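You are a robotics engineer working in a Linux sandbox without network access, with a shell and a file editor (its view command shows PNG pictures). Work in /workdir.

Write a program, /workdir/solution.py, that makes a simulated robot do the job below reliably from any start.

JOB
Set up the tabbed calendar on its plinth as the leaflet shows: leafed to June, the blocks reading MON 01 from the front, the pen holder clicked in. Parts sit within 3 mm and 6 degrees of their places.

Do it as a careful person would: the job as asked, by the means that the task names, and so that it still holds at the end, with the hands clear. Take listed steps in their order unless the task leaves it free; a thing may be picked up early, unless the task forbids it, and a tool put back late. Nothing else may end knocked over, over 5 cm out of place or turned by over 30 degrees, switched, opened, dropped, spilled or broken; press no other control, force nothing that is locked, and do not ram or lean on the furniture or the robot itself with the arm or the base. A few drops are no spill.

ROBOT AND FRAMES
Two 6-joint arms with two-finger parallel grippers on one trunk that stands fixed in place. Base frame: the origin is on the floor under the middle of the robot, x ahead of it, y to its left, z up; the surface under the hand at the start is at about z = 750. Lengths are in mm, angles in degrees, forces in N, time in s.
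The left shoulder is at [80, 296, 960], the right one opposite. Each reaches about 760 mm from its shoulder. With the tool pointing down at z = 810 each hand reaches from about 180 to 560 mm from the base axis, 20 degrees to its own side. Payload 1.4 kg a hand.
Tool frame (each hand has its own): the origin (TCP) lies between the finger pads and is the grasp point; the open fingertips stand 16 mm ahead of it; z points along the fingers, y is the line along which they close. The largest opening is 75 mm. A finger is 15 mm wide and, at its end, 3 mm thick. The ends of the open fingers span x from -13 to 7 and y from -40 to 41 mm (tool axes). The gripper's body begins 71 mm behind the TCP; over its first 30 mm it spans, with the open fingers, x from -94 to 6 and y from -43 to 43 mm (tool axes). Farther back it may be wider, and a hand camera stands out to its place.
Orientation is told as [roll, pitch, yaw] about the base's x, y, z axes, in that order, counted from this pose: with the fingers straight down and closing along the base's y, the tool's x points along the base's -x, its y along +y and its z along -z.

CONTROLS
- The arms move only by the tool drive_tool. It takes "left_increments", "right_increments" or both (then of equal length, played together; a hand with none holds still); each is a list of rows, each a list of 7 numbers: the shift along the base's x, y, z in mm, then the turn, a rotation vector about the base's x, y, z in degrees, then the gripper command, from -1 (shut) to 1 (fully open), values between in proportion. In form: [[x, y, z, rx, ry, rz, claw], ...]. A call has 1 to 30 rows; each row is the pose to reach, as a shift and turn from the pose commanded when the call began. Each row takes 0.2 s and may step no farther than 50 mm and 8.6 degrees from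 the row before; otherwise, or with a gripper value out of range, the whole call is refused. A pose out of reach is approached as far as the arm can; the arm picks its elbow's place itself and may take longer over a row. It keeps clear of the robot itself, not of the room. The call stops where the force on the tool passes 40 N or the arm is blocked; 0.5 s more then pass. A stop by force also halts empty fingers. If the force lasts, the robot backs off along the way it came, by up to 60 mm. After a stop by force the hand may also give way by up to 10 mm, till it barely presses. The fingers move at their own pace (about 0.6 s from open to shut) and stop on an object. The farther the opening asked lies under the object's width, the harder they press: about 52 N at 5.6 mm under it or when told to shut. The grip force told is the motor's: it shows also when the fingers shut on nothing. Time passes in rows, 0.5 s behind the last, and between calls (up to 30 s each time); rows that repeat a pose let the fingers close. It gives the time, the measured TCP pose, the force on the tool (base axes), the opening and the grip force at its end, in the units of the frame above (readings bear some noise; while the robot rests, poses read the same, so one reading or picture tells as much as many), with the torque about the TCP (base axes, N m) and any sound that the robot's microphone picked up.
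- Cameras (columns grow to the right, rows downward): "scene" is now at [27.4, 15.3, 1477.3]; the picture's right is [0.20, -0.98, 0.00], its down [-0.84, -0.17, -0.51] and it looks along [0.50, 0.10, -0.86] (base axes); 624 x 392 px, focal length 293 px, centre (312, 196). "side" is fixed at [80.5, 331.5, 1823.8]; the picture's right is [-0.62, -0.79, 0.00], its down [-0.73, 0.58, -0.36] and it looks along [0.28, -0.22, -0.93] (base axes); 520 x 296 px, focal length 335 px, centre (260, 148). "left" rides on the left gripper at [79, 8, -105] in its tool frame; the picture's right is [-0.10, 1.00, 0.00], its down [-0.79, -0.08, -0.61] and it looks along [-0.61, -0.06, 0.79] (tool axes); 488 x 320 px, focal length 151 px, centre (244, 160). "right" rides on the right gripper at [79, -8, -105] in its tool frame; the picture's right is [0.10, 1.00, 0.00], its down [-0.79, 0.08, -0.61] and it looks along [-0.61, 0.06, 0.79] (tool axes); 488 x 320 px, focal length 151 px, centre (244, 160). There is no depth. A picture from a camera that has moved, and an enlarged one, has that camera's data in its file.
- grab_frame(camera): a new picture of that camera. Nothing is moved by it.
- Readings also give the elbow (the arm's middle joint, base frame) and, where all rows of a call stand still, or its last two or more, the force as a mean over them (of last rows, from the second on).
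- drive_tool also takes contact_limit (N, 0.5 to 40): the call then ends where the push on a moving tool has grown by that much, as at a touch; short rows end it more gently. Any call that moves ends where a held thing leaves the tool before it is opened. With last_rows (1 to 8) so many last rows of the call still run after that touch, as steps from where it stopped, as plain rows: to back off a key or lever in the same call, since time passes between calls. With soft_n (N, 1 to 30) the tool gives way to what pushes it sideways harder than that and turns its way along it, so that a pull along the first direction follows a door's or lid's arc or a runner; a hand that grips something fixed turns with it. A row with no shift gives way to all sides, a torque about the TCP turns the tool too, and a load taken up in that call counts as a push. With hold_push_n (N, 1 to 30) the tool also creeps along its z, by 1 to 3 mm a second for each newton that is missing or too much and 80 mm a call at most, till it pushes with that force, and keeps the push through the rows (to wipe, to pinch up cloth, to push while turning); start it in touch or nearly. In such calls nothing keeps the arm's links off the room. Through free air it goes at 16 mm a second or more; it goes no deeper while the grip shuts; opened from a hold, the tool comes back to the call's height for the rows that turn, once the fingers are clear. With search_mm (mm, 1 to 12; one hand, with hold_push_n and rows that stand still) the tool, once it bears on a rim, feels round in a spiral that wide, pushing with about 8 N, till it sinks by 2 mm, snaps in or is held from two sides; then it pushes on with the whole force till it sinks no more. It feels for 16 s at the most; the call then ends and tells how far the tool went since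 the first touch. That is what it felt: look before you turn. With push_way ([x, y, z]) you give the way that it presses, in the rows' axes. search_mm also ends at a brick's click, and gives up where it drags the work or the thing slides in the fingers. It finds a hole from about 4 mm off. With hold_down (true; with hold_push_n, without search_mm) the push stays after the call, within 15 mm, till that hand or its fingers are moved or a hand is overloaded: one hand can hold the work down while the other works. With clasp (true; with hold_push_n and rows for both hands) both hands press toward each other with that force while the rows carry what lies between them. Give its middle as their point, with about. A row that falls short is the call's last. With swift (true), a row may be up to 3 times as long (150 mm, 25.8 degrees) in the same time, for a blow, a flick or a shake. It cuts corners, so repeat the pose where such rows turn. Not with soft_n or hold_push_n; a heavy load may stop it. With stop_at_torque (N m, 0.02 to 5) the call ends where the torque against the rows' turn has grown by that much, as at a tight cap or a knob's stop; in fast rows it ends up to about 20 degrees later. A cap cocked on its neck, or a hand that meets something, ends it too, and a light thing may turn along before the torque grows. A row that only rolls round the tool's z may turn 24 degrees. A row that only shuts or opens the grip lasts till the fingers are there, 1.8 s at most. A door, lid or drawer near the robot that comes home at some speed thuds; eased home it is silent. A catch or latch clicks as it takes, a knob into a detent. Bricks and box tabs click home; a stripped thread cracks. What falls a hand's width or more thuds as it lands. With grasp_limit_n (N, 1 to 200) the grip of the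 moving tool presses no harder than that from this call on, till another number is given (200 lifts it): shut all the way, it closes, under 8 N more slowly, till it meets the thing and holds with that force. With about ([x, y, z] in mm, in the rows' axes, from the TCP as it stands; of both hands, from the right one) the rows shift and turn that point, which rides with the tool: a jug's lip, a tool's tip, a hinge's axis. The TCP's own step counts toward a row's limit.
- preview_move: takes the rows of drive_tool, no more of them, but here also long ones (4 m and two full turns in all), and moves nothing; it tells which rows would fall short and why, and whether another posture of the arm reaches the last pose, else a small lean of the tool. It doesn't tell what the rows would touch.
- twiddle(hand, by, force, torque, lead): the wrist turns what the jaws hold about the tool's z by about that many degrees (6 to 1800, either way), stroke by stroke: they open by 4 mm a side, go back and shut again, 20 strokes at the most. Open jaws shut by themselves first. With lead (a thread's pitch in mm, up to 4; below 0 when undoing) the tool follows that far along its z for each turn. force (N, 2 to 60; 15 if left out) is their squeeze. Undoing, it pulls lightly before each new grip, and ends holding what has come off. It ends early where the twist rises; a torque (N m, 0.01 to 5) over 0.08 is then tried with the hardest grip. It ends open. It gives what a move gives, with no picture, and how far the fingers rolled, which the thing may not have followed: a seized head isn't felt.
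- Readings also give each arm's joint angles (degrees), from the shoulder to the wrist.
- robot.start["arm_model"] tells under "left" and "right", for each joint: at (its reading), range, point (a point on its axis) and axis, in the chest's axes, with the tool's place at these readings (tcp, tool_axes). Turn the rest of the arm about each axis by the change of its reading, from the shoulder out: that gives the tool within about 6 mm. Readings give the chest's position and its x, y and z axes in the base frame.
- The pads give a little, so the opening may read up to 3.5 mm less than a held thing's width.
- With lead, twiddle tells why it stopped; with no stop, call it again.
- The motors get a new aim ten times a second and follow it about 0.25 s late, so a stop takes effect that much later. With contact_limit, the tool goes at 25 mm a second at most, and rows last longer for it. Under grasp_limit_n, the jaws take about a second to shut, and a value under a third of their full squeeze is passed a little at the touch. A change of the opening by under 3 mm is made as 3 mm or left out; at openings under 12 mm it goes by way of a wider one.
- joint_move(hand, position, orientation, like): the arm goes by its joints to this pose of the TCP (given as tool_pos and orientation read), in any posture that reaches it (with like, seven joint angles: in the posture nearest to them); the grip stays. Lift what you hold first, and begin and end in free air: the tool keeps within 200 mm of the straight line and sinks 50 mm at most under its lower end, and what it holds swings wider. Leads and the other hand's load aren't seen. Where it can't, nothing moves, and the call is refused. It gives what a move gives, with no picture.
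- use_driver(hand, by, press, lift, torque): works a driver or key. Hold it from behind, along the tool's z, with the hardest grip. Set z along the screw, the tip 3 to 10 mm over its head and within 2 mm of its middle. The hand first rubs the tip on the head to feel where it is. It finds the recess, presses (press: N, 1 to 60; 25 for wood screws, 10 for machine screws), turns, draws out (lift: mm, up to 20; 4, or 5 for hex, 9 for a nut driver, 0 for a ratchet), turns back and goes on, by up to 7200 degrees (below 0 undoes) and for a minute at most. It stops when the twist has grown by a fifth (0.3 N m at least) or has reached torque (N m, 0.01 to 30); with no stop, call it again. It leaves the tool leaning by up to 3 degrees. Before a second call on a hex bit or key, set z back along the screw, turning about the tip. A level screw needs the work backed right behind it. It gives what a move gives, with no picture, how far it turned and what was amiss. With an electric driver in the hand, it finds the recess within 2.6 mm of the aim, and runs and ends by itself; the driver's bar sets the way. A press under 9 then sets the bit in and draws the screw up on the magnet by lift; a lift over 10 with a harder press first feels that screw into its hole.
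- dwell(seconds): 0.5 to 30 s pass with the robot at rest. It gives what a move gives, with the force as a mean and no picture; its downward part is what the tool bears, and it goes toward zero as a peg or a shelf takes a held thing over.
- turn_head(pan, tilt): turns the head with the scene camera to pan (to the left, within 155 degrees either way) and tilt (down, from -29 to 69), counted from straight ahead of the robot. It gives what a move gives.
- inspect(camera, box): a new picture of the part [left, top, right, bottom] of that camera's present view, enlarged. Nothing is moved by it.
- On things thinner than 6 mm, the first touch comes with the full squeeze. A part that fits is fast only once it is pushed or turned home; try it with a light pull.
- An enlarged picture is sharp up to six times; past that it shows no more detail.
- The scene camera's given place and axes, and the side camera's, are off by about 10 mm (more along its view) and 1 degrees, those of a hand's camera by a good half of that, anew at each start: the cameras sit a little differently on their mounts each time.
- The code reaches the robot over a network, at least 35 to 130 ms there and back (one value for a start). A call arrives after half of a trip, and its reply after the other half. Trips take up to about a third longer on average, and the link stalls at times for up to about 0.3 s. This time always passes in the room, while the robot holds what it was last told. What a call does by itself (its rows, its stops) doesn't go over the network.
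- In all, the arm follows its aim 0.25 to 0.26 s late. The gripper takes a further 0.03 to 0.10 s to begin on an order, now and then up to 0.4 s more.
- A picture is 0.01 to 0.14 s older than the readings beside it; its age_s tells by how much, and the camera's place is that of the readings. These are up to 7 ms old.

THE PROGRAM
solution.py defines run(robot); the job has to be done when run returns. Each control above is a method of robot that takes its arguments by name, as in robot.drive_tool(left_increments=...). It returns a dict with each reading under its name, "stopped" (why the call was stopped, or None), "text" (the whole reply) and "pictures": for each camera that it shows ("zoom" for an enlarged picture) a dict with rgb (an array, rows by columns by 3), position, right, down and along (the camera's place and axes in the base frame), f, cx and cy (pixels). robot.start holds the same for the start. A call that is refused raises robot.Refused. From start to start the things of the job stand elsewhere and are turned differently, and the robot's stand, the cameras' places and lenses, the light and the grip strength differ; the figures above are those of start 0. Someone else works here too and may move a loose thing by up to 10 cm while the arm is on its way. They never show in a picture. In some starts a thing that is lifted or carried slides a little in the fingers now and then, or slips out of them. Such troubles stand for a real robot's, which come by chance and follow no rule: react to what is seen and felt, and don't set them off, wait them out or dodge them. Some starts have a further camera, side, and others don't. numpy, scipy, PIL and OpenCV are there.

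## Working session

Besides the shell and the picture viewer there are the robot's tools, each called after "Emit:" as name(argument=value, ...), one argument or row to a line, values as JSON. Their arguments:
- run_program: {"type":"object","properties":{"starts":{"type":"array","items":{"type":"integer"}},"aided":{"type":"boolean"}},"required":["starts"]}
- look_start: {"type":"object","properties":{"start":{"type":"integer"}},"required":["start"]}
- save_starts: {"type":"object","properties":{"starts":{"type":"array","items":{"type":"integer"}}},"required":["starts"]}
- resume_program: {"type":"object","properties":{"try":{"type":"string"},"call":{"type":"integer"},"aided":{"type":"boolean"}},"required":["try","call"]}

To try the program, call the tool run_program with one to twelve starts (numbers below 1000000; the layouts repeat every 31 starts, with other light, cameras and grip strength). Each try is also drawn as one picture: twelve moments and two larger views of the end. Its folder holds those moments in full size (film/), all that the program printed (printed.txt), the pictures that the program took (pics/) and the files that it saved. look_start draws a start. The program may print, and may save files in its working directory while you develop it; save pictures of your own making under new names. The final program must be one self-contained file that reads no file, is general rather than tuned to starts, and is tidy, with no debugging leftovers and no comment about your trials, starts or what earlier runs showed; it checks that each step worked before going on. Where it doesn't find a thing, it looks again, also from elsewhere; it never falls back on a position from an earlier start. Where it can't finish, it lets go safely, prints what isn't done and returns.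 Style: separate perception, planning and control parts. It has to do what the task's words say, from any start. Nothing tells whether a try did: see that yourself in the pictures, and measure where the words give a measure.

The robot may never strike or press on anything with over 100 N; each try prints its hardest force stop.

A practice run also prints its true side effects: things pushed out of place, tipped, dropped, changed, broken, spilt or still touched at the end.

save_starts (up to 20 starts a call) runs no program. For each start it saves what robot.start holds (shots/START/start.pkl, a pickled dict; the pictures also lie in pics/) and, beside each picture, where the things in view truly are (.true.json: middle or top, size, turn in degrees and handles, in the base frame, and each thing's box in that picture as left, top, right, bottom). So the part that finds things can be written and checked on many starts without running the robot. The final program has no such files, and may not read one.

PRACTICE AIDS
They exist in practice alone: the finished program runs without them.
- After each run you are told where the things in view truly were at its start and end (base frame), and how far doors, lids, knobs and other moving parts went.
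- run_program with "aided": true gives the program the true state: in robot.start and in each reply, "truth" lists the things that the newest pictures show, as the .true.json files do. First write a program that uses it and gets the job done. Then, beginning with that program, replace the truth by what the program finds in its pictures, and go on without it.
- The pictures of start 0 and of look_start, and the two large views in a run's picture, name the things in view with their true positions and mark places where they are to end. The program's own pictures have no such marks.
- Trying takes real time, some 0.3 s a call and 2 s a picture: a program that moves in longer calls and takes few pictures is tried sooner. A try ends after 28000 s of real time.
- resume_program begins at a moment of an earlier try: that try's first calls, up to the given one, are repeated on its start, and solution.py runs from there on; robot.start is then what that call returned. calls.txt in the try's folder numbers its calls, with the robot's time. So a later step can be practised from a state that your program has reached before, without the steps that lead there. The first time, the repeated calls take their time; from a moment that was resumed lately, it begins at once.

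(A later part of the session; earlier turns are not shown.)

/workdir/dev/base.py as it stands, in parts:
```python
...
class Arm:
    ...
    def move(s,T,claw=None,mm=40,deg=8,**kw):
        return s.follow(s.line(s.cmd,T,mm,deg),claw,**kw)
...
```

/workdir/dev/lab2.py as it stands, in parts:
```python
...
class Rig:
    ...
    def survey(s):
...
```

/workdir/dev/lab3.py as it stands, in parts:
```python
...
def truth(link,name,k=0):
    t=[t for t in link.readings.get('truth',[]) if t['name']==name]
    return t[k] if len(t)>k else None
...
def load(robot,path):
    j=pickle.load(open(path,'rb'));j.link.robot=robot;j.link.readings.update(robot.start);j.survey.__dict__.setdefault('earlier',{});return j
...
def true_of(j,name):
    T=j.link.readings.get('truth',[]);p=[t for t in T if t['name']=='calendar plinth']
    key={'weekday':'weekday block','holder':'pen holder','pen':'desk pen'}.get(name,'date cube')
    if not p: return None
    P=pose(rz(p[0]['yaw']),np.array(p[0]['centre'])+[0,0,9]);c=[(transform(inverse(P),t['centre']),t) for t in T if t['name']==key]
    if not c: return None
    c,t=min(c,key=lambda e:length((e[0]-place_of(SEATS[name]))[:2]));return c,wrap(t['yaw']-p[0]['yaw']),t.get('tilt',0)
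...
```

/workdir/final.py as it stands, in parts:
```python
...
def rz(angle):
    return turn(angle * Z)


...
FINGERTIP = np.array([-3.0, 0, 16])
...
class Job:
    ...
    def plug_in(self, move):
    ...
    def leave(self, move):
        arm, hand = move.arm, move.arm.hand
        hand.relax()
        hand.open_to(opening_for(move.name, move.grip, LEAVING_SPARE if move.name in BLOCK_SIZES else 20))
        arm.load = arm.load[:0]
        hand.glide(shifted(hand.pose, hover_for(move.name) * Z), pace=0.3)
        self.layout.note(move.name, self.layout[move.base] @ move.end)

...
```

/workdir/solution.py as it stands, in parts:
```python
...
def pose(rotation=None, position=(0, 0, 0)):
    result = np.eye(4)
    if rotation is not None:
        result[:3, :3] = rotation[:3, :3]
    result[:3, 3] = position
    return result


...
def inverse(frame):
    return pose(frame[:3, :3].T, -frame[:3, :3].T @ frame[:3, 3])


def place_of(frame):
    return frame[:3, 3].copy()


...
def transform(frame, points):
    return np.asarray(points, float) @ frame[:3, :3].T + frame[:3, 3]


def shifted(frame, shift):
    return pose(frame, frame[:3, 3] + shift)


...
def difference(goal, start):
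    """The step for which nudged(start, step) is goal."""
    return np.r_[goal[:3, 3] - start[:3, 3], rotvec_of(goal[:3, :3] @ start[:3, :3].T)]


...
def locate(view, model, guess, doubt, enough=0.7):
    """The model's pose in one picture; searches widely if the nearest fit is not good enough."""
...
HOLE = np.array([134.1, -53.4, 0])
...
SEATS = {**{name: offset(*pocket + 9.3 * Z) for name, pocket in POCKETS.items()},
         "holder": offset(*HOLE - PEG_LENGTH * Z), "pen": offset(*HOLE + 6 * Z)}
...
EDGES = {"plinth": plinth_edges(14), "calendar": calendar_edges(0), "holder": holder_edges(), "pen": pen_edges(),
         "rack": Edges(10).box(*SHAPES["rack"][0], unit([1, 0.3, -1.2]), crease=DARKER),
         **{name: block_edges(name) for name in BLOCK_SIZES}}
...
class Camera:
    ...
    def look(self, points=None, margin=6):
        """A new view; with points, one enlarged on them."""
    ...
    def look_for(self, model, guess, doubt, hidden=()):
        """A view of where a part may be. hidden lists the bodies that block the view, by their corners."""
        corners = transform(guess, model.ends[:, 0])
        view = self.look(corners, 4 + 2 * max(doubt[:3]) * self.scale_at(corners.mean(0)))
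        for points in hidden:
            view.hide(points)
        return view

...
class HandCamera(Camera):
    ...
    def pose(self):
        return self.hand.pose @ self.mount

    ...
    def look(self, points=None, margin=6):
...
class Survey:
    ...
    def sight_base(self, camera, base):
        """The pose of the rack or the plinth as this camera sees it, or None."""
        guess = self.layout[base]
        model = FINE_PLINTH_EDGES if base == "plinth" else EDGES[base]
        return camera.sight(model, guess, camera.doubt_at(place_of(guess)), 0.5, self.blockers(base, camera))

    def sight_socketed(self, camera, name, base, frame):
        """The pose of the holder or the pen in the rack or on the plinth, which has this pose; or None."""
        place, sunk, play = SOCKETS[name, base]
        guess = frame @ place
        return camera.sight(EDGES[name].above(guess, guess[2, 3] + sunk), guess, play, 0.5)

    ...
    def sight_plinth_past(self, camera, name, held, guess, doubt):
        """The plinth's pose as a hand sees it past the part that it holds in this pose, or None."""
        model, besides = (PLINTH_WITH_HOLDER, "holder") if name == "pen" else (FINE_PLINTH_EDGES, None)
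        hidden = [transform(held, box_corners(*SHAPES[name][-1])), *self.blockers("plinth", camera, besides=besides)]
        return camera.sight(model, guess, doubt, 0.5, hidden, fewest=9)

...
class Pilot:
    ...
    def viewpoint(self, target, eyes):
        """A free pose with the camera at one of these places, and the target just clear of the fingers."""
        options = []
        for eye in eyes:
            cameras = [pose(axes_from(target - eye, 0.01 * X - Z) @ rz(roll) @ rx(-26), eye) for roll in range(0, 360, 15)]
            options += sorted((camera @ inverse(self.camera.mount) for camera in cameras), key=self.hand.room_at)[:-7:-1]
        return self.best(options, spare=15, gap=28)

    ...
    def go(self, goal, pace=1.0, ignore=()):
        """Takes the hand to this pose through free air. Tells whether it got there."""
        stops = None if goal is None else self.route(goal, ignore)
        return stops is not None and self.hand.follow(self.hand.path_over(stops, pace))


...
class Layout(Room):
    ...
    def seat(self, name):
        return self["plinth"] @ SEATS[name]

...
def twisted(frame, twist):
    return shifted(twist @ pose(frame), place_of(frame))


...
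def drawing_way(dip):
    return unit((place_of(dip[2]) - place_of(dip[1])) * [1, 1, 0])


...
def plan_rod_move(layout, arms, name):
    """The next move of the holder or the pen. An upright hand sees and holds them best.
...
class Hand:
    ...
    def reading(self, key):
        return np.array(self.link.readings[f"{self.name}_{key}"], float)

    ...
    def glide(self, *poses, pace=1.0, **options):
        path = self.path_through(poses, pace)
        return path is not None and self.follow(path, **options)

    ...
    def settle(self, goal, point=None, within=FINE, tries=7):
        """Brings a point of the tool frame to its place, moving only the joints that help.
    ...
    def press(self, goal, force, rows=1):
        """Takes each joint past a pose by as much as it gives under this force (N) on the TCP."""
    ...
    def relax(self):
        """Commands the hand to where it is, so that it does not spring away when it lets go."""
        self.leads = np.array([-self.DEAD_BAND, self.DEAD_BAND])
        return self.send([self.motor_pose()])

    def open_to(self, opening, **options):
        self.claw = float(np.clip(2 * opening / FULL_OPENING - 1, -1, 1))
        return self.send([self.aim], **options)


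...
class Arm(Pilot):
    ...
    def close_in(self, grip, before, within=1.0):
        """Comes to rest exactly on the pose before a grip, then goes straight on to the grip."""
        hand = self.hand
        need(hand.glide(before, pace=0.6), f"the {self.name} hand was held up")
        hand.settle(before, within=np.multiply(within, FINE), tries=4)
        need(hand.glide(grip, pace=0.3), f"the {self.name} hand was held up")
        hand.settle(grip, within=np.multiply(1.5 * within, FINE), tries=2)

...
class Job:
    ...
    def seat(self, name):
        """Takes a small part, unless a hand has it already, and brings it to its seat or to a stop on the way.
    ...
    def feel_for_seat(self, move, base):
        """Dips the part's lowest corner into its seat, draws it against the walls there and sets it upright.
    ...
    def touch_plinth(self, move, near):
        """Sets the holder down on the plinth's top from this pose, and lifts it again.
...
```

```bash
cd /workdir && cat src/survey.py
```

```text
from cell import *
# ======================================================================
# Perception: finding the things on the desk
# ======================================================================
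HEAD_TURNS = ((4, 56), (22, 52), (-14, 52))
DESK_REGION = box_corners([-490, -215, 0], [520, 235, 0])
TOPS = {"rack": PAD_TOP + 34, "plinth": PLINTH_TOP - 1, "pad": PAD_TOP}
STANDING_HEIGHTS = {"plinth": PLINTH_TOP, "calendar": 795.0, "rack": PAD_TOP, **dict.fromkeys(BLOCK_SIZES, PAD_TOP + 15)}


def desk_white(view):
    """The colour of the bare desk, which is the lightest large thing in view."""
    points = Patch.GRID[::2, ::2] + PAD_TOP * Z
    colours = view.colours(points)[view.shows(view.project(points))]
    low, high = np.percentile(colours.sum(1), (80, 96))
    return np.median(colours[(colours.sum(1) >= low) & (colours.sum(1) <= high)], 0)


def pad_white(view, pad):
    """The same colour, reckoned from that of the pad; None if too little of the pad shows."""
    points = transform(pad, [[x, y, 0] for x in range(-410, 420, 20) for y in range(-140, 150, 20)])
    logs = np.log(view.colours(points)[view.shows(view.project(points))] + 1)
    if len(logs) < 20:
        return None
    commonest = logs[(cdist(logs, logs) < 0.15).sum(1).argmax()]
    red, blue, brightness = PATCHES["pad"].tone
    return np.exp(commonest - [red, 0, blue] + (red + blue) / 3 - brightness)


class Survey:
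    """Keeps the layout up to date from what the cameras show."""

    def __init__(self, head, layout):
        self.head, self.layout, self.turns = head, layout, itertools.cycle(HEAD_TURNS)
        self.earlier, self.front, self.tabs, self.month = {}, None, None, 0

    # ---- the desk as a whole ----

    def level_head(self, seen, height):
        """Corrects the head's pose from a thing that lies level at this height. Gives that thing's pose."""
        level = turned_about(seen, turn(np.degrees(np.cross(seen[:3, 2], Z))), place_of(self.head.pose))
        level = slid_along_sight(level, self.head.pose, height - level[2, 3])
        self.head.pose = level @ inverse(seen) @ self.head.pose
        return level

    def find_pad(self):
        """Turns the head to the desk pad and levels the head's pose on it. Tells whether it was found."""
        for _ in HEAD_TURNS:
            view = self.head.turn(*next(self.turns))
            spots = (spot @ pose(rz(180 * (spot[0, 1] < 0))) for spot in PATCHES["pad"].spots(view, PAD_TOP, desk_white(view), 2))
            for spot, reach in itertools.product(spots, (50, 110)):
                for guess in sweep_poses(view, PAD_EDGES, spot, reach, range(-16, 17, 4))[:2]:
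                    fit = locate(view, PAD_EDGES, guess, (15, 15, 15, 1.2, 1.2, 1.5), 0.75)
                    pad = self.head.sight(PAD_EDGES, fit.frame, (5, 5, 5, 1, 1, 1), 0.75) if fit.support > 0.8 else None
                    if pad is not None:
                        self.layout.note_pad(self.level_head(pad, PAD_TOP))
                        return True
        return False

    def level_on_plinth(self):
        """Corrects the head's pose once more: the plinth's many edges tell more than the pad's outline."""
        seen = self.head.sight(EDGES["plinth"], self.layout["plinth"], (6, 6, 6, 0.7, 0.7, 2), 0.65)
        if seen is not None and tilt_of(seen) < 1:
            self.layout.note("plinth", self.level_head(seen, PLINTH_TOP))

    def blockers(self, name, camera, point=None, besides=None):
        """The corners of the things that may hide one at this point, or anywhere on the desk, from a camera."""
        bases = {self.layout.bases.get(name), "riser" if name == "calendar" else None}
        others = {"calendar", "riser", "rack", *SEATS} - {name, besides} - bases
        eye = place_of(camera.pose)
        return [corners for corners in self.layout.corners(*others) if point is None or name in ("plinth", "rack")
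                or length(corners.mean(0) - eye) < length(point - eye)]

    def view_of(self, camera, name, model, guess, doubt):
        return camera.look_for(model, guess, doubt, self.blockers(name, camera, place_of(guess)))

    def on_desk(self, points):
        local = transform(inverse(self.layout["pad"]), points)[..., :2]
        return ((local > DESK_REGION[0, :2] + 25) & (local < DESK_REGION[-1, :2] - 25)).all(-1)

    def desk_view(self, camera):
        return camera.look(transform(self.layout["pad"], DESK_REGION), 0)

    def resting_at(self, view, pixel, name, stance):
        """The pose of a loose part in this stance whose middle shows at this pixel."""
        height = transform(stance, EDGES[name].middle)[2]
        for base, top in TOPS.items():
            foot = offset(*view.on_level(pixel, top + height) - height * Z)
            if base in ("pad", self.layout.base_under(foot)):
                return foot @ stance

    def spots(self, camera, name):
        """Poses near which a thing may be, going by its colour."""
        patch, view = PATCHES[name], self.desk_view(camera)
        for corners in self.blockers(name, camera) + self.layout.corners("leaflet"):
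            view.hide(corners, 0)
        white = pad_white(view, self.layout["pad"])
        for spot in () if white is None else patch.spots(view, STANDING_HEIGHTS[name], white, 4, self.on_desk):
            pixel = view.project(transform(spot, -patch.middle))
            yield self.resting_at(view, pixel, name, STANCES[name][0]) if name in BLOCK_SIZES else spot

    def remember_desk(self, name):
        """Keeps a view of the desk from before a loose part is first taken."""
        if name not in self.earlier:
            self.earlier[name] = self.desk_view(self.head)
            for corners in self.layout.corners(name):
                self.earlier[name].hide(corners, 0)

    def changes(self, name):
        """Poses near which a loose part may be, going by what has changed since then."""
        view = self.desk_view(self.head)
        frames = [self.resting_at(view, pixel, name, STANCES[name][0]) for pixel in changed_places(view, self.earlier[name])]
        return [frame for frame in frames if self.on_desk(transform(frame, EDGES[name].middle))][:4]

    def candidates(self, camera, name, guess, doubt, rough):
        """A view of where a loose part may be, and the poses to try: near a rough guess, the best ones of each stance."""
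        size, count = PART_SIZES[name].max(), 20 if name in ROD_SIZES else 10
        view = self.view_of(camera, name, EDGES[name], guess, doubt + rough * size / 4)
        if not rough:
            return view, [guess]
        pixel, reach = view.project(transform(guess, EDGES[name].middle)), 11 + size / 6
        starts = [self.resting_at(view, pixel, name, stance) for stance in STANCES[name]]
        yaws = np.arange(0, 90 if np.ptp(PART_SIZES[name]) == 0 else 180, 7.5)
        return view, [sweep_poses(view, model, frame, reach / 3, (-3, 0, 3))[0] for start in starts for model in LOOSE_EDGES[name]
                      for frame in sweep_poses(view, model, start, reach, yaws, count)[:2]]

    # ---- one thing near a guess ----

    def sight_large(self, camera, name, guess, rough):
        """The pose of the plinth, the lying calendar or the rack, or None. A rough guess is a spot of its colour."""
        doubt = camera.doubt_at(place_of(guess)) + [5, 5, 0, 0, 0, 3]
        guesses = [guess @ pose(rz(way)) @ offset(*-PATCHES[name].middle) for way in (0, 180)] if rough else [guess]
        for guess in sorted(guesses, key=lambda each: -each[:3, 0] @ self.layout["pad"][:3, 0]):
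            view = self.view_of(camera, name, EDGES[name], guess, doubt + 6 * rough)
            guess = sweep_poses(view, EDGES[name], guess, 25, range(-12, 13, 3))[0] if rough else guess
            fit = locate(view, EDGES[name], guess, doubt, 0.55)
            if fit.support > 0.5 and fit.count > 16:
                return fit.frame if name == "calendar" else levelled(fit.frame, STANDING_HEIGHTS[name])
        return None

    def sight_block(self, camera, name, guess, rough=False):
        """A block's pose, or None. One that fits badly as it was thought to lie may lean on something."""
        doubt = camera.doubt_at(place_of(guess)) + [2, 2, 0.3, 3, 3, 4]
        floor = PLINTH_TOP + 1.5 if self.layout.base_under(guess) == "plinth" else 0
        view, guesses = self.candidates(camera, name, guess, doubt, rough)
        best, most = None, 0.0
        for leaning in (False, True):
            for each in guesses if most < 0.9 else ():
                fit, reading = locate_block(view, name, each, doubt + leaning * np.array([0, 0, 1, 5, 5, 1]), floor)
                worth = fit.support + reading / 3 - 0.1 * leaning
                if worth > most and fit.count > 12 and fit.support > (0.55 if reading > CLEAR_READING else 0.7 + 0.1 * rough):
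                    best, most = fit.frame, worth
        return best

    def sight_base(self, camera, base):
        """The pose of the rack or the plinth as this camera sees it, or None."""
        guess = self.layout[base]
        model = FINE_PLINTH_EDGES if base == "plinth" else EDGES[base]
        return camera.sight(model, guess, camera.doubt_at(place_of(guess)), 0.5, self.blockers(base, camera))

    def sight_socketed(self, camera, name, base, frame):
        """The pose of the holder or the pen in the rack or on the plinth, which has this pose; or None."""
        place, sunk, play = SOCKETS[name, base]
        guess = frame @ place
        return camera.sight(EDGES[name].above(guess, guess[2, 3] + sunk), guess, play, 0.5)

    def sight_rod(self, camera, name, guess, rough=False):
        """The pose of the holder or the pen where it is in no hole, or None."""
        doubt = 2 * camera.doubt_at(place_of(guess)) + [2, 2, 0, 1, 1, 3]
        view, guesses = self.candidates(camera, name, guess, doubt, rough)
        fit = max((locate(view, *LOOSE_EDGES[name], each, doubt) for each in guesses), key=lambda each: each.count * each.support ** 2)
        return fit.frame if fit.count > 16 and fit.support > 0.45 + 0.15 * rough else None

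    # ---- one thing, wherever it is ----

    def guesses(self, camera, name):
        """Poses at which to look for a thing, each with whether it is a rough one."""
        if name in self.layout.poses and (name not in ROD_SIZES or name in self.layout.bases and not self.layout.socket_of(name)):
            yield self.layout[name], False
        if name in self.earlier and camera is self.head:
            yield from ((guess, True) for guess in self.changes(name))
        if name in PATCHES:
            yield from ((guess, True) for guess in self.spots(camera, name))

    def find(self, name, camera):
        """Looks for a thing where it was, then all over the desk. Tells whether it was found."""
        if name in ROD_SIZES and self.find_socketed(name, camera):
            return True
        sight = self.sight_block if name in BLOCK_SIZES else self.sight_rod if name in ROD_SIZES else self.sight_large
        for guess, rough in self.guesses(camera, name):
            frame = sight(camera, name, guess, rough)
            if frame is not None:
                near_by = camera is not self.head and name in BLOCK_SIZES and self.layout.base_under(frame) == "plinth"
                self.layout.note(name, self.seated_pose(camera, name, frame) if near_by else frame)
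                return True
        return False

    def seated_pose(self, camera, name, frame):
        """A block's pose on the plinth, freed of the errors of the hand that saw it."""
        seen = self.sight_base(camera, "plinth")
        if seen is None:
            return frame
        seated = slid_along_sight(frame, camera.pose, SEATS[name][2, 3] - (inverse(seen) @ frame)[2, 3])
        return self.layout["plinth"] @ inverse(seen) @ seated

    def find_socketed(self, name, camera):
        for base in sorted(("rack", "plinth"), key=lambda each: each != self.layout.bases.get(name, "rack")):
            if camera is self.head:
                seen = self.layout[base] if self.find(base, camera) else None
            else:
                seen = self.sight_base(camera, base) if base in self.layout.poses else None
            frame = None if seen is None else self.sight_socketed(camera, name, base, seen)
            if frame is not None:
                self.layout.note(name, self.layout[base] @ inverse(seen) @ frame)
                return True
        return False

    def sight_part(self, camera, name):
        """A small part's pose as a hand sees it from near by, or None."""
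        base = self.layout.socket_of(name)
        if base is None:
            return (self.sight_block if name in BLOCK_SIZES else self.sight_rod)(camera, name, self.layout[name])
        seen = self.sight_base(camera, base)
        if seen is not None and (name, base) == ("holder", "plinth"):
            return seen @ self.layout.on_plinth(name)
        return None if seen is None else self.sight_socketed(camera, name, base, seen)

    def sight_plinth_past(self, camera, name, held, guess, doubt):
        """The plinth's pose as a hand sees it past the part that it holds in this pose, or None."""
        model, besides = (PLINTH_WITH_HOLDER, "holder") if name == "pen" else (FINE_PLINTH_EDGES, None)
        hidden = [transform(held, box_corners(*SHAPES[name][-1])), *self.blockers("plinth", camera, besides=besides)]
        return camera.sight(model, guess, doubt, 0.5, hidden, fewest=9)

    # ---- the calendar ----

    def learn_print(self):
        """Takes down the print on the lying calendar, by which it is then known from any side."""
        view = self.head.look(transform(self.layout["calendar"], box_corners(*CALENDAR_BOX)), 12)
        frame = locate(view, EDGES["calendar"], self.layout["calendar"], (4, 4, 2, 1, 1, 2), 0.55).frame
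        self.front = printed_calendar(view, frame, 0)
        self.tabs, self.month = self.front.prints[:12], 0

    def watch_calendar(self, camera, calendar):
        """The pose of the carried calendar in the plinth's frame as a hand sees the two, or None; and its spread."""
        plinth = self.layout["plinth"]
        view = camera.look(np.r_[transform(plinth, PLINTH_CORNERS), transform(calendar, TENT_CORNERS)], 14)
        front = locate(view, self.front, calendar, (8, 8, 8, 2, 2, 2), 0.6)
        spread = spread_of(view, front.frame)
        view.hide(transform(front.frame, TENT_CORNERS))
        base = locate(view, EDGES["plinth"], plinth, camera.doubt_at(place_of(plinth)))
        return (inverse(base.frame) @ front.frame if front.support > 0.5 and base.support > 0.55 else None), spread

    def inspect_calendar(self):
        """Measures the standing calendar and its plinth, and reads the month off the first tab in front.

        Tells whether both were seen.
        """
        plinth, calendar = self.layout["plinth"], self.layout["calendar"]
        view = self.head.look(np.r_[transform(plinth, PLINTH_CORNERS), transform(calendar, TENT_CORNERS)], 10)
        model = calendar_edges(JUNE)
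        model.prints = self.tabs[JUNE:]
        front = locate(view, model, calendar, (6, 6, 2, 2, 2, 3)).frame
        in_front = [month for month in range(12) if tab_shows(view, self.tabs, front, month)]
        if len(in_front) <= 3:
            return False
        if in_front[0] != self.month:
            self.month, self.front = in_front[0], printed_calendar(view, front, in_front[0])
        for corners in [transform(front, TENT_CORNERS), *self.layout.corners(*SEATS)]:
            view.hide(corners)
        base = locate(view, EDGES["plinth"], plinth, (5, 5, 0.3, 0.1, 0.1, 2))
        if base.support > 0.5:
            self.layout.note("plinth", levelled(base.frame, PLINTH_TOP))
            if in_grooves(inverse(self.layout["plinth"]) @ front):
                front = slid_along_sight(front, self.head.pose, PLINTH_TOP - RECESS_DEPTH - transform(front, [0, FOOT, -3])[2])
            self.layout.note("calendar", front)
        return base.support > 0.5
```

```bash
cd /workdir && cat src/eyes.py; sed -n 36,66p src/parts.py; sed -n 266,292p src/parts.py; cat runs/081_start29/solution.py
```

```text
from arms import *
# ======================================================================
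# Perception: the cameras
# ======================================================================


def given_camera(picture):
    axes = np.column_stack([picture["right"], picture["down"], picture["along"]])
    return pose(nearest_rotation(axes), picture["position"])


class Camera:
    """A camera whose pose is kept more exactly than its pictures tell."""

    def __init__(self, link, name):
        self.link, self.name = link, name
        self.lens = link.robot.start["pictures"][name]
        self.pose = given_camera(self.lens)

    def turn(self, pan, tilt):
        """Turns the head. Gives the new view."""
        self.link.call("turn_head", pan=pan, tilt=tilt)
        self.lens = self.link.picture(self.name)
        self.pose = given_camera(self.lens)
        return View(self.lens, self.pose)

    def scale_at(self, point):
        return View(self.lens, self.pose).scale_at(point)

    def doubt_at(self, point):
        """How far off a thing at this point may seem: three shifts and three turns."""
        return np.array([1, 1, 0.3, 0.1, 0.1, 0.4])

    def look(self, points=None, margin=6):
        """A new view; with points, one enlarged on them."""
        camera, box = self.pose, None
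        if points is not None:
            whole = View(self.lens, camera)
            pixels = whole.project(points)
            low, high = (np.clip(corner, 0, whole.size) for corner in (pixels.min(0) - margin, pixels.max(0) + margin))
            half = np.maximum(high - low, whole.size / 6) / 2
            middle = np.clip((low + high) / 2, half, whole.size - half)
            box = np.r_[middle - half, middle + half] if (2 * half < 0.9 * whole.size).all() else None
        return View(self.link.picture(self.name, box), camera)

    def look_for(self, model, guess, doubt, hidden=()):
        """A view of where a part may be. hidden lists the bodies that block the view, by their corners."""
        corners = transform(guess, model.ends[:, 0])
        view = self.look(corners, 4 + 2 * max(doubt[:3]) * self.scale_at(corners.mean(0)))
        for points in hidden:
            view.hide(points)
        return view

    def sight(self, model, guess, doubt, least, hidden=(), fewest=16):
        """The pose of a part near the guessed one, or None if too small a share or too few of its pieces show."""
        fit = locate(self.look_for(model, guess, doubt, hidden), model, guess, doubt, least + 0.1)
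        return fit.frame if fit.support >= least and fit.count >= fewest else None


class HandCamera(Camera):
    """The camera on a hand. Its place on the hand is measured on the outline of the fingers."""

    def __init__(self, hand):
        self.link, self.name, self.hand = hand.link, hand.name, hand
        self.lens = self.link.robot.start["pictures"][self.name]
        self.mount = inverse(hand.motor_pose()) @ given_camera(self.lens)

    @property
    def pose(self):
        return self.hand.pose @ self.mount

    def doubt_at(self, point):
        return self.hand.doubt_at(point)

    def aimed(self, rotation, target, distance, above=24.0):
        """The pose of a hand turned like this that shows a target so many degrees above its fingers."""
        sight = rotation @ self.mount[:3, :3] @ rx(above) @ Z
        return pose(rotation, target - distance * sight - rotation @ place_of(self.mount))

    def measure_mount(self):
        """Tells whether the fingers stood out well enough."""
        eye = offset(*place_of(self.mount))
        model = Edges().add(finger_edges(self.hand.opening), inverse(eye))
        view = Camera.look(self, transform(self.hand.pose @ eye, model.ends[:, 0]), margin=18)
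        view.camera = self.mount
        fit = locate(view, model, eye, (5, 4, 5, 0.4, 0.4, 0.4), enough=0.85)
        if fit.support > 0.75:
            self.mount = eye @ inverse(fit.frame) @ self.mount
        return fit.support > 0.75

    def measure_grip(self, model, grip):
        """The hand's pose in the frame of the part that it holds, or None if that does not show there."""
        held, slipped = (0.4, 0.5, 2, 0.3, 0.7, 0.3), (4, 0.6, 5, 0.6, 6, 0.6)
        view = self.look_for(model, self.hand.pose @ inverse(grip), slipped)
        view.camera = self.mount
        for doubt, least in ((held, 0.62), (slipped, 0.45)):
            fit = locate(view, model, inverse(grip), doubt)
            if fit.support > least:
                return inverse(fit.frame)
        return None

    def look(self, points=None, margin=6):
        view = super().look(points, margin)
        tool = self.hand.pose
        for side in (1, -1):
            view.hide(transform(tool, finger_points(FINGER_HULL, side, self.hand.opening)), 2)
        view.hide(transform(tool, box_corners([-60, -50, -90], [14, 50, -56])), 2)
        return view
                        [205, 168, 42], [215, 105, 52], [178, 48, 55]], float)

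# Holder, pen and rack frames: origin in the middle of the underside, z up.
SHAPES = {"plinth": [(PLINTH_LOW, PLINTH_HIGH)], "calendar": [CALENDAR_BOX],
          "riser": [([-80, -140, -45], [80, -25, BACK_FACE - 1])],
          "rack": [([-55, -25, 0], [55, 25, 34])],
          "holder": [([-12, -12, 0], [12, 12, 14]), ([-9, -9, 14], [9, 9, 56])],
          "pen": [([-5, -5, 0], [5, 5, 134])],
          **{name: [(-size / 2, size / 2)] for name, size in BLOCK_SIZES.items()}}

PEG_RADIUS, PEG_LENGTH, BORE_DEPTH = 5.0, 10.0, 40.0
ROD_SIZES = {"holder": np.array([18.0, 18, 56]), "pen": np.array([10.0, 10, 134])}
PART_SIZES = {**BLOCK_SIZES, **ROD_SIZES}

# Where the loose parts are to end, in the plinth's frame.
SEATS = {**{name: offset(*pocket + 9.3 * Z) for name, pocket in POCKETS.items()},
         "holder": offset(*HOLE - PEG_LENGTH * Z), "pen": offset(*HOLE + 6 * Z)}

# The holes that the rods stand in: a rod's pose there, how much of it is hidden, and its play.
SOCKETS = {("holder", "rack"): (offset(-28, 0, 24), 10, (1, 1, 0.7, 0.7, 0.7, 0.1)),
           ("holder", "plinth"): (SEATS["holder"], 10, (0.5, 0.5, 0.5, 3, 3, 0.1)),
           ("pen", "rack"): (offset(30, 0, 5), 36, (1, 1, 0.7, 2, 2, 0.1)),
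           ("pen", "plinth"): (SEATS["pen"], 50, (0.8, 0.8, 0.5, 3, 3, 0.1))}

# The poses in which the loose parts come to rest on a level top, with their middles over the origin.
STANCES = {"weekday": [offset(z=15), pose(ry(90), 31 * Z)], "white": [offset(z=15)], "red": [offset(z=15)],
           "holder": [pose(ry(94), [-28, 0, 13]), pose(ry(-94), [28, 0, 13]), np.eye(4), pose(ry(180), 56 * Z)],
           "pen": [pose(ry(90), [-67, 0, 5]), pose(ry(-90), [67, 0, 5])]}

PAD_CORNERS = np.array([[-430.0, -160, 0], [430, -160, 0], [430, 160, 0], [-430, 160, 0]])
PAD_THICKNESS = 5.0


def holder_edges():
    """The tube with its mouth and bore, and the collar with the bevel above it."""
    edges = Edges(8).tube(17, 54, 9.2, PLAIN).ring(55.4, 9.2, PLAIN).ring(53.2, 5.7, DARKER, facing=Z - 0.5 * X, count=12)
    for height, radius, upward in ((16, 9.2, 0.1), (14.1, 12.1, 0.3), (10.2, 12.1, -0.1)):
        edges.ring(height, radius, PLAIN, facing=X + upward * Z)
    return edges


def bare_holder_edges():
    """The same with all that shows when it is in no hole: its peg and its ends."""
    edges = Edges(4).tube(1, PEG_LENGTH - 1, PEG_RADIUS, PLAIN).tube(PEG_LENGTH, 14, 12.1, PLAIN)
    edges.ring(55.5, 9.2, PLAIN, facing=X - 0.05 * Z, side=-Z).ring(0.3, 4.7, PLAIN, facing=X, side=Z, count=10)
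    return edges.add(holder_edges(), np.eye(4))


def pen_edges():
    """The dark barrel, with its golden point and band."""
    edges = Edges(10).tube(12, 59, 4.8, DARKER).tube(66, 126, 5, DARKER).ring(134, 3.3, DARKER, facing=Z - X, count=8)
    for height, radius, side in ((10.5, 4.7, -Z), (60, 5.1, Z), (65, 5.1, -Z)):
        edges.ring(height, radius, GOLD_TINT, facing=X, side=side, count=12)
    return edges.add(Edges(5).tube(-3.3, 10.5, 0.7, chroma(GOLD_TINT), taper=-3.9), np.eye(4))


# Tool frame. The outline of the finger on the +y side, with y counted from its pad.
FINGER_INNER = np.array([[-10.3, 0.8, 13.8], [-18.0, 0.8, 5.8], [-24.5, 0.8, -3.2],
import sys; sys.path.insert(0,'/workdir/dev')
from lab3 import *
def run(robot):
    j=load(robot,'/workdir/runs/079_start29/state_385.pkl');a=j.right;h=a.hand;L=j.layout;l=j.left;P=L['plinth']
    l.hand.open_to(0);print(l.go(l.viewpoint(transform(P,HOLE),transform(P,[[50,-170,60],[40,-180,80],[20,-190,110]]))))
    def show(tag):
        base=j.survey.sight_base(l.camera,'plinth');f=j.survey.sight_socketed(l.camera,'holder','plinth',base) if base is not None else None
        g=j.survey.sight_socketed(j.survey.head,'holder','plinth',P);j.survey.head.look()
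        print(tag,true_of(j,'holder')[2],f is not None and difference(inverse(base)@f,SEATS['holder'])[:5],g is not None and difference(inverse(P)@g,SEATS['holder'])[3:5],'tip',transform(inverse(P)@h.pose,FINGERTIP)-HOLE,h.reading('force'))
    def close(tag): cv2.imwrite(f'c_{tag}.png',l.camera.look(transform(P,[HOLE+20*Z]),1).rgb[:,:,::-1].astype(np.uint8))
    show('start');close('a')
    h.open_to(0)
    top=transform(L.seat('holder'),56*Z)
    goal=a.best([tip_at(rz(y)@TOOL_DOWN,top) for y in range(0,360,30)],ignore=('holder',))
    a.go(shifted(goal,45*Z));seen=j.survey.sight_part(a.camera,'holder');goal=shifted(goal,transform(seen,56*Z)-top);lean=seen[:3,2]*[1,1,0]
    a.close_in(shifted(goal,3*Z),shifted(goal,12*Z))
    h.press(goal,-10*Z,rows=2);show('on')
    for s in (1,2,3,4,5,7,9,6,3): h.press(shifted(goal,-s*unit(lean)),-10*Z,rows=2);show(s)
    h.press(shifted(goal,-3*unit(lean)),0*Z);h.glide(shifted(h.pose,30*Z),pace=.3);a.park();show('end');close('b')
```

```bash
cd /workdir && cat runs/081_start29/printed.txt | head -20; cp dev/wrap.py solution.py && cat >> solution.py <<'E'
def run(robot):
    j=load(robot,'/workdir/runs/079_start29/state_385.pkl');a=j.right;h=a.hand;L=j.layout;l=j.left;P=L['plinth']
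    l.hand.open_to(0);print(l.go(l.viewpoint(transform(P,HOLE),transform(P,[[50,-170,60],[40,-180,80],[20,-190,110]]))))
    def tilt(cam):
        base=j.survey.sight_base(cam,'plinth');f=j.survey.sight_socketed(cam,'holder','plinth',base) if base is not None else None
        return f is not None and difference(inverse(base)@f,SEATS['holder'])[:5]
    def show(tag):
        t=tilt(l.camera);r=tilt(a.camera);j.survey.head.look()
        print(tag,true_of(j,'holder')[2],'L',t,'R',r,'off',difference(h.pose,goal),h.reading('force'),h.opening)
    m=plan_rod_move(L,j.arms[::-1],'holder');print(m.arm.name)
    goal=twisted(L.seat('holder'),m.twist)@m.grip
    h.open_to(42);a.go(shifted(goal,45*Z))
    base=j.survey.sight_base(a.camera,'plinth');goal=twisted(base@SEATS['holder'],m.twist)@m.grip
    print('closing',(inverse(base)@goal)[:3,1],'z',(inverse(base)@goal)[:3,2])
    show('above')
    a.close_in(goal,shifted(goal,20*Z));show('at')
    h.open_to(0,grasp_limit_n=200);show('shut')
    h.open_to(42);show('open')
    h.open_to(0,grasp_limit_n=200);show('shut')
    for s in (1,2,3,4,6):
        h.press(goal,s*base[:3,1]*1.0);show(f'side {s}')
    h.relax();show('relax')
    h.open_to(42);show('open')
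    h.glide(shifted(h.pose,45*Z),pace=.3);show('end')
E
```

```text
True
start 4 [ 0.4  0.3  1.6  5.3 -0.2] False tip [ 497.1 -223.8  218.7] [-0.4  0.2  0.7]
on 4 [ 0.1 -0.8  1.8  4.   0.2] False tip [ 4.7 -5.8 41.4] [-0.4 -0.1 11.3]
1 4 [ 0.  -0.7  1.6  3.5 -0.6] False tip [ 4.1 -5.7 41.5] [ 4.4  2.4 11.3]
2 4 [-0.1 -0.6  1.6  3.6 -0.6] False tip [ 3.9 -6.  41.4] [-1.4 -0.4 10.6]
3 4 [-0.1 -0.6  1.6  3.5 -0.6] False tip [ 4.2 -6.  41.2] [-3.1 -0.6  9.5]
4 4 [-0.2 -0.6  1.6  3.6 -0.7] False tip [ 4.1 -6.1 41.1] [-6.7 -2.7 10.8]
5 4 [-0.1 -0.8  1.7  3.5 -0.9] False tip [ 3.8 -5.7 41.1] [-3.5 -0.2 10. ]
7 4 [-0.1 -0.6  1.5  3.3 -0.8] False tip [ 3.9 -5.1 41.2] [-8.  -3.8  8.5]
9 4 [-0.  -0.7  1.6  3.3 -0.9] False tip [ 3.8 -4.9 41.2] [-1.2  1.  10. ]
6 3 [ 0.  -0.6  1.5  3.  -1.1] False tip [ 3.4 -4.8 41.1] [ 2.3  2.1 12.3]
3 3 [ 0.1 -0.6  1.4  2.6 -1.5] False tip [ 1.3 -6.3 40.9] [ 0.   0.2 13.4]
end 3 [ 0.4  0.1  1.5  4.1 -2.6] False tip [ 497.9 -223.4  222.7] [ 2.8 -1.3  0.8]
```

Emit:
resume_program(
  try="079_start29",
  call=385,
  aided=true,
)

```text
start 29: the program ran to its end; ended at 563 s after 86 calls; force stops 0; side effects: none; picture: runs/082_start29/film.png
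truly, at the start (base frame, mm): calendar plinth middle [500.0, 207.0, 764.0], turned -92.0 degrees; date cube middle [400.0, -236.0, 770.0], turned 130.0 degrees; tabbed calendar middle [480.0, 469.0, 794.0], turned -89.0 degrees; weekday block middle [431.0, -138.0, 770.0], turned -165.0 degrees; date cube middle [667.0, -214.0, 768.0], turned 174.0 degrees; desk pen middle [592.0, -160.0, 827.0], turned -89.0 degrees; pen holder middle [592.0, -102.0, 807.0], turned -89.0 degrees; pen middle [450.0, -555.0, 755.0], turned 5.0 degrees; pen middle [490.0, -510.0, 755.0], turned -10.0 degrees; desk pad middle [488.0, 169.0, 752.0], turned -89.0 degrees; highlighter middle [470.0, -605.0, 759.0], turned -4.0 degrees; back board middle [469.0, 469.0, 792.0], turned to -0.0 degrees (shut 0.0, open 28.0); tabbed january leaf middle [489.0, 467.0, 798.0], turned to -0.0 degrees (shut 0.0, open 329.0); tabbed march leaf middle [489.0, 467.0, 798.0], turned to -0.0 degrees (shut 0.0, open 329.0); pad of post slips middle [420.0, -750.0, 754.0], turned -86.0 degrees; tabbed may leaf middle [490.0, 467.0, 797.0], turned to -0.0 degrees (shut 0.0, open 329.0)
truly, at the end (base frame, mm): calendar plinth middle [523.0, 133.0, 764.0], turned -85.0 degrees; date cube middle [458.0, 150.0, 782.0], turned -85.0 degrees; tabbed calendar middle [532.0, 150.0, 855.0], turned -85.0 degrees; weekday block middle [453.0, 207.0, 782.0], turned -85.0 degrees; date cube middle [462.0, 109.0, 782.0], turned -85.0 degrees; desk pen middle [591.0, -161.0, 827.0], turned -87.0 degrees; pen holder middle [481.0, -5.0, 792.0], turned -89.0 degrees; tabbed july leaf middle [532.0, 148.0, 865.0], turned to -0.0 degrees (shut 0.0, open 329.0); tabbed september leaf middle [533.0, 148.0, 865.0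], turned to -0.0 degrees (shut 0.0, open 329.0); tabbed november leaf middle [533.0, 148.0, 866.0], turned to -0.0 degrees (shut 0.0, open 329.0); tabbed june leaf middle [532.0, 152.0, 865.0], turned to -0.0 degrees (shut 0.0, open 329.0); tabbed august leaf middle [532.0, 152.0, 865.0], turned to -0.0 degrees (shut 0.0, open 329.0); tabbed october leaf middle [533.0, 152.0, 865.0], turned to -0.0 degrees (shut 0.0, open 329.0); tabbed december leaf middle [533.0, 152.0, 865.0], turned to -0.0 degrees (shut 0.0, open 329.0); back board middle [572.0, 153.0, 843.0], turned to 27.9 degrees (shut 0.0, open 28.0); drilled block middle [590.0, -131.0, 772.0], turned -87.0 degrees
truly, parts that move: back board turns from 0 (shut) to 28 (open) degrees: -0 at the start, -0 to 28 on the way, 27.9 at the end; tabbed january leaf turns from 0 (shut) to 329 (open) degrees: -0 at the start, -0 to 329.3 on the way, 329.3 at the end; tabbed march leaf turns from 0 (shut) to 329 (open) degrees: -0 at the start, -0 to 329.3 on the way, 329.3 at the end; tabbed may leaf turns from 0 (shut) to 329 (open) degrees: -0 at the start, -0 to -0 on the way, -0 at the end; tabbed june leaf turns from 0 (shut) to 329 (open) degrees: -0 at the start, -0 to -0 on the way, -0 at the end; tabbed august leaf turns from 0 (shut) to 329 (open) degrees: -0 at the start, -0 to -0 on the way, -0 at the end; tabbed october leaf turns from 0 (shut) to 329 (open) degrees: -0 at the start, -0 to -0 on the way, -0 at the end; tabbed july leaf turns from 0 (shut) to 329 (open) degrees: -0 at the start, -0 to -0 on the way, -0 at the end
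True
left
closing [-0.3  1.  -0. ] z [ 0.2  0.  -1. ]
above 4 L [-0.  -0.1  1.6  4.4  0.8] R [-0.1  0.3  0.5  3.8  0.9] off [ 5.4  4.4 47.5  0.7 -2.1 -0.3] [3.8 2.9 0.3] 41.9
at 4 L [ 0.1 -0.4  1.4  3.3  1.8] R [ 0.5 -0.4 -0.4  3.1  0.6] off [-0.6  0.7  0.4  0.3 -0.   0.3] [2.1 1.6 1.1] 41.9
shut 1 L [ 0.5  0.1  1.   0.1 -0.6] R [ 0.9 -0.4  0.1 -0.6 -0.4] off [ 0.7  0.5 -2.1  0.1 -0.2  0.2] [-4.  -2.6  0.7] 17.9
open 1 L False R [ 1.  -0.6  0.1 -1.1 -1.1] off [-1.3 -0.2 -3.6 -0.3  0.3  0.3] [-3.1 -3.8  0.2] 41.9
shut 2 L [ 0.5 -0.1  0.8 -0.  -0.8] R [ 1.   0.1 -0.1  1.2 -1.2] off [ 0.6  0.2 -3.   0.  -0.   0.3] [-2.4 -1.1  0.2] 17.9
side 1 2 L [ 0.6 -0.2  0.8 -0.4 -0.9] R False off [ 2.6 -0.7 -2.6 -0.1 -0.3 -0.3] [-9.8 -7.2 -4.2] 17.9
side 2 2 L [ 1.1  0.2  0.4 -0.  -0.5] R False off [ 5.4 -0.9 -1.9 -0.  -0.8 -0.5] [ 3.8  4.3 -1.9] 17.8
side 3 2 L [ 1.   0.3  0.4  0.1 -0.6] R False off [ 5.6 -1.2 -2.2 -0.1 -0.9 -0.5] [-1.   0.9  0.4] 17.8
side 4 3 L False R [-0.3 -0.2  0.5  0.6  0.4] off [10.5 -2.6 -1.8 -0.2 -1.8 -0.8] [-5.5 -2.5 -3.2] 17.8
side 6 4 L False R [ 2.2 -0.1  0.3  3.5 -1.5] off [22.  -5.2 -1.9 -0.1 -4.  -1.4] [-5.3 -3.6 -3.3] 17.8
relax 4 L False R [-0.5 -0.   0.5  2.6  1. ] off [19.6 -3.6 -2.5 -0.1 -3.8 -1.2] [-1.3 -2.7 -1. ] 17.8
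open 4 L False R [-0.5  0.   1.9  3.4 -1.5] off [20.3 -3.8 -2.5 -0.1 -3.9 -1.2] [ 0.3 -0.1 -0.1] 41.9
end 4 L [ 1.4 -1.   1.1  3.6  2.7] R [ 0.   0.2  1.   3.4 -1.4] off [19.6 -4.1 40.3 -0.2 -3.7 -1.1] [-1.4 -0.8 -2.2] 41.9
```

```bash
cd /workdir && cp dev/wrap.py solution.py && cat >> solution.py <<'E'
def run(robot):
    j=load(robot,'/workdir/runs/079_start29/hover_361.pkl');move=j.move;a=move.arm;hand=a.hand;L=j.layout;P=L['plinth']
    def show(tag):
        held=hand.pose@inverse(j.grip)
        b=j.survey.sight_plinth_past(a.camera,'holder',held,base,(4,4,3,3,3,3))
        view=a.camera.look_for(EDGES['holder'],held,(4,4,4));view.camera=a.camera.mount
        fit=locate(view,EDGES['holder'],inverse(j.grip),(1,1,3,4,4,.1))
        now=hand.pose@fit.frame
        j.survey.head.look();t=true_of(j,'holder')
        print(tag,t[0]-place_of(SEATS['holder']),t[2],'rigid',b is not None and difference(inverse(b)@held,move.end)[:5],'seen',b is not None and difference(inverse(b)@now,move.end)[:5],'read',difference(inverse(base)@held,move.end)[:5],hand.reading('force'))
    j.bring=lambda m,n:j.base_seen
    over=move.dips[0][0]
    base=j.touch_plinth(move, shifted(over, -9 * drawing_way(move.dips[0])))
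    over, seen = (base @ frame @ j.grip for frame in (shifted(over, -2.5 * Z), move.end))
    hand.glide(over, pace=0.25);hand.settle(over, place_of(inverse(j.grip)));show('over')
    j.link.sounds=''
    way,_=j.feel_for_seat(move,base);show('upright')
    felt = pose(seen, [*(place_of(hand.pose) - 0.7 * way)[:2], seen[2, 3]])
    hand.press(felt,-7*Z,rows=3);show('7')
    for f in (11,15,19):
        if 'snap' in j.link.sounds: break
        hand.press(felt,-f*Z);show(f)
    hand.relax();show('relax')
    hand.open_to(38);show('open')
E
```

```text
(no output)
```

Emit:
resume_program(
  try="079_start29",
  call=361,
  aided=true,
)

```text
start 29: the program ran to its end; ended at 485 s after 39 calls; force stops 0; side effects: none; picture: runs/083_start29/film.png
truly, at the start (base frame, mm): calendar plinth middle [500.0, 207.0, 764.0], turned -92.0 degrees; date cube middle [400.0, -236.0, 770.0], turned 130.0 degrees; tabbed calendar middle [480.0, 469.0, 794.0], turned -89.0 degrees; weekday block middle [431.0, -138.0, 770.0], turned -165.0 degrees; date cube middle [667.0, -214.0, 768.0], turned 174.0 degrees; desk pen middle [592.0, -160.0, 827.0], turned -89.0 degrees; pen holder middle [592.0, -102.0, 807.0], turned -89.0 degrees; pen middle [450.0, -555.0, 755.0], turned 5.0 degrees; pen middle [490.0, -510.0, 755.0], turned -10.0 degrees; desk pad middle [488.0, 169.0, 752.0], turned -89.0 degrees; highlighter middle [470.0, -605.0, 759.0], turned -4.0 degrees; back board middle [469.0, 469.0, 792.0], turned to -0.0 degrees (shut 0.0, open 28.0); tabbed january leaf middle [489.0, 467.0, 798.0], turned to -0.0 degrees (shut 0.0, open 329.0); tabbed march leaf middle [489.0, 467.0, 798.0], turned to -0.0 degrees (shut 0.0, open 329.0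); pad of post slips middle [420.0, -750.0, 754.0], turned -86.0 degrees; tabbed may leaf middle [490.0, 467.0, 797.0], turned to -0.0 degrees (shut 0.0, open 329.0)
truly, at the end (base frame, mm): calendar plinth middle [512.0, 135.0, 764.0], turned -89.0 degrees; date cube middle [449.0, 157.0, 782.0], turned -89.0 degrees; tabbed calendar middle [522.0, 152.0, 855.0], turned -89.0 degrees; weekday block middle [447.0, 214.0, 782.0], turned -89.0 degrees; date cube middle [450.0, 116.0, 782.0], turned -89.0 degrees; desk pen middle [591.0, -161.0, 827.0], turned -87.0 degrees; pen holder middle [460.0, -1.0, 792.0], turned -89.0 degrees; tabbed july leaf middle [522.0, 150.0, 865.0], turned to -0.0 degrees (shut 0.0, open 329.0); tabbed september leaf middle [523.0, 150.0, 865.0], turned to -0.0 degrees (shut 0.0, open 329.0); tabbed november leaf middle [524.0, 150.0, 865.0], turned to -0.0 degrees (shut 0.0, open 329.0); desk pad middle [488.0, 169.0, 752.0], turned -89.0 degrees; tabbed june leaf middle [522.0, 153.0, 865.0], turned to -0.0 degrees (shut 0.0, open 329.0); tabbed august leaf middle [523.0, 153.0, 865.0], turned to -0.0 degrees (shut 0.0, open 329.0); tabbed october leaf middle [523.0, 153.0, 865.0], turned to -0.0 degrees (shut 0.0, open 329.0); tabbed december leaf middle [524.0, 153.0, 865.0], turned to -0.0 degrees (shut 0.0, open 329.0); drilled block middle [590.0, -131.0, 772.0], turned -87.0 degrees
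truly, parts that move: back board turns from 0 (shut) to 28 (open) degrees: -0 at the start, -0 to 28 on the way, 28 at the end; tabbed january leaf turns from 0 (shut) to 329 (open) degrees: -0 at the start, -0 to 329.6 on the way, 329.2 at the end; tabbed march leaf turns from 0 (shut) to 329 (open) degrees: -0 at the start, -0 to 329.3 on the way, 329.2 at the end; tabbed may leaf turns from 0 (shut) to 329 (open) degrees: -0 at the start, -0 to 329.3 on the way, 329.3 at the end; tabbed february leaf turns from 0 (shut) to 329 (open) degrees: -0 at the start, -0 to 329.3 on the way, 329.2 at the end; tabbed april leaf turns from 0 (shut) to 329 (open) degrees: -0 at the start, -0 to 329.3 on the way, 329.3 at the end; tabbed june leaf turns from 0 (shut) to 329 (open) degrees: -0 at the start, -0 to -0 on the way, -0 at the end; tabbed august leaf turns from 0 (shut) to 329 (open) degrees: -0 at the start, -0 to -0 on the way, -0 at the end
over [ 2.  0. 40.] 16 rigid [-4.5 -8.1 18.4 -0.7 14.9] seen [-4.5 -8.  18.4 -0.8 14.8] read [-7.  -0.2 14.1 -0.  14.8] [-1.3  0.2 -0.5]
upright [ 1.  0. 36.] 5 rigid [-0.3 -8.8 13.5 -1.   0.7] seen [ 0.1 -8.9 13.6 -1.   0. ] read [ 0.1 -0.9  8.4  0.   0.6] [-3.4 -1.8  3. ]
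7 [ 1. -1. 32.] 5 rigid [ 0.3 -8.6  7.5 -2.4  0.3] seen [ 0.7 -8.6  7.6 -2.5 -0.5] read [-2.3 -4.6  3.6 -0.4  0.6] [-1.2 -2.  10.6]
11 [ 1. -1. 32.] 5 rigid [ 0.4 -7.9  6.6 -2.6  0.4] seen [ 0.9 -8.   6.7 -2.7 -0.4] read [-0.7 -4.1  2.4 -0.6  0.5] [-2.   0.5 14.2]
15 [ 1. -1. 29.] 5 rigid [ -0.5 -13.7   9.5   0.7   0.5] seen [ -0.2 -13.6   9.5   0.6  -0.1] read [-2.6 -7.3 -1.6 -0.9  0.4] [ 1.1  0.  18. ]
relax [ 1. -1. 29.] 5 rigid [ 0.2 -9.7  4.8 -2.   0.3] seen [ 0.5 -9.6  4.8 -2.2 -0.3] read [-1.9 -2.6  2.1  0.   0.5] [ 0.4 -0.7  4.9]
open [ 1. -1. 29.] 5 rigid [ -0.3 -10.    3.5  -2.5   0.9] seen [ 0.3 -8.1  3.9 -1.2  0.7] read [-3.  -3.8  1.8 -0.3  0.8] [1.6 1.7 0.7]
```

```bash
cd /workdir && cat > dev/flat.py <<'E'
from lab3 import *
def watcher(j,arm,place=True):
    P=j.layout['plinth']
    if place:
        arm.hand.open_to(0);s=1 if arm.name=='left' else -1
        print('watch',arm.go(arm.viewpoint(transform(P,HOLE),transform(P,[HOLE+[-s*84,-117,60],HOLE+[-s*94,-127,80],HOLE+[-s*114,-137,110]]))))
    def tilt(cam):
        base=j.survey.sight_base(cam,'plinth');f=j.survey.sight_socketed(cam,'holder','plinth',base) if base is not None else None
        return f is not None and difference(inverse(base)@f,SEATS['holder'])[:5]
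    def show(tag,own=False):
        t=tilt(arm.camera);r=own and tilt(arm.other.camera);j.survey.head.look();h=arm.other.hand;T=true_of(j,'holder')
        p=truth(j.link,'calendar plinth')
        print(tag,T[0]-place_of(SEATS['holder']),T[2],'W',t,'own',r,'tip',transform(inverse(P)@h.pose,FINGERTIP)-HOLE,P[:3,:3].T@h.reading('force'),h.opening,p['centre'][:2],p['yaw'],j.link.sounds);j.link.sounds=''
    return show
E
cat > solution.py <<'E'
import sys; sys.path.insert(0,'/workdir/dev')
from flat import *
def run(robot):
    j=load(robot,'/workdir/runs/079_start29/hover_361.pkl');move=j.move;a=move.arm;hand=a.hand;L=j.layout;P=L['plinth']
    show=watcher(j,a.other)
    j.bring=lambda m,n:j.base_seen
    def press_home(move,goal):
        for force in range(11, 36, 4):
            if "snap" in j.link.sounds or not hand.press(goal, -force * Z): break
        hand.relax();show('snap')
        collar = shifted(hand.pose, -12 * Z)
        hand.open_to(0, grasp_limit_n=3)
        for force in (5, 12, 20):
            hand.press(collar, -force * Z, rows=2);show(force)
        for amp in (3,6):
            for ang in range(0,360,90):
                hand.press(collar,-20*Z+amp*P[:3,:3]@rz(ang)@X,rows=2);show((amp,ang))
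        hand.press(collar,-20*Z,rows=2);show('mid')
    j.press_home=press_home
    j.plug_in(move);j.leave(move);show('end',True)
E
```

```text
(no output)
```

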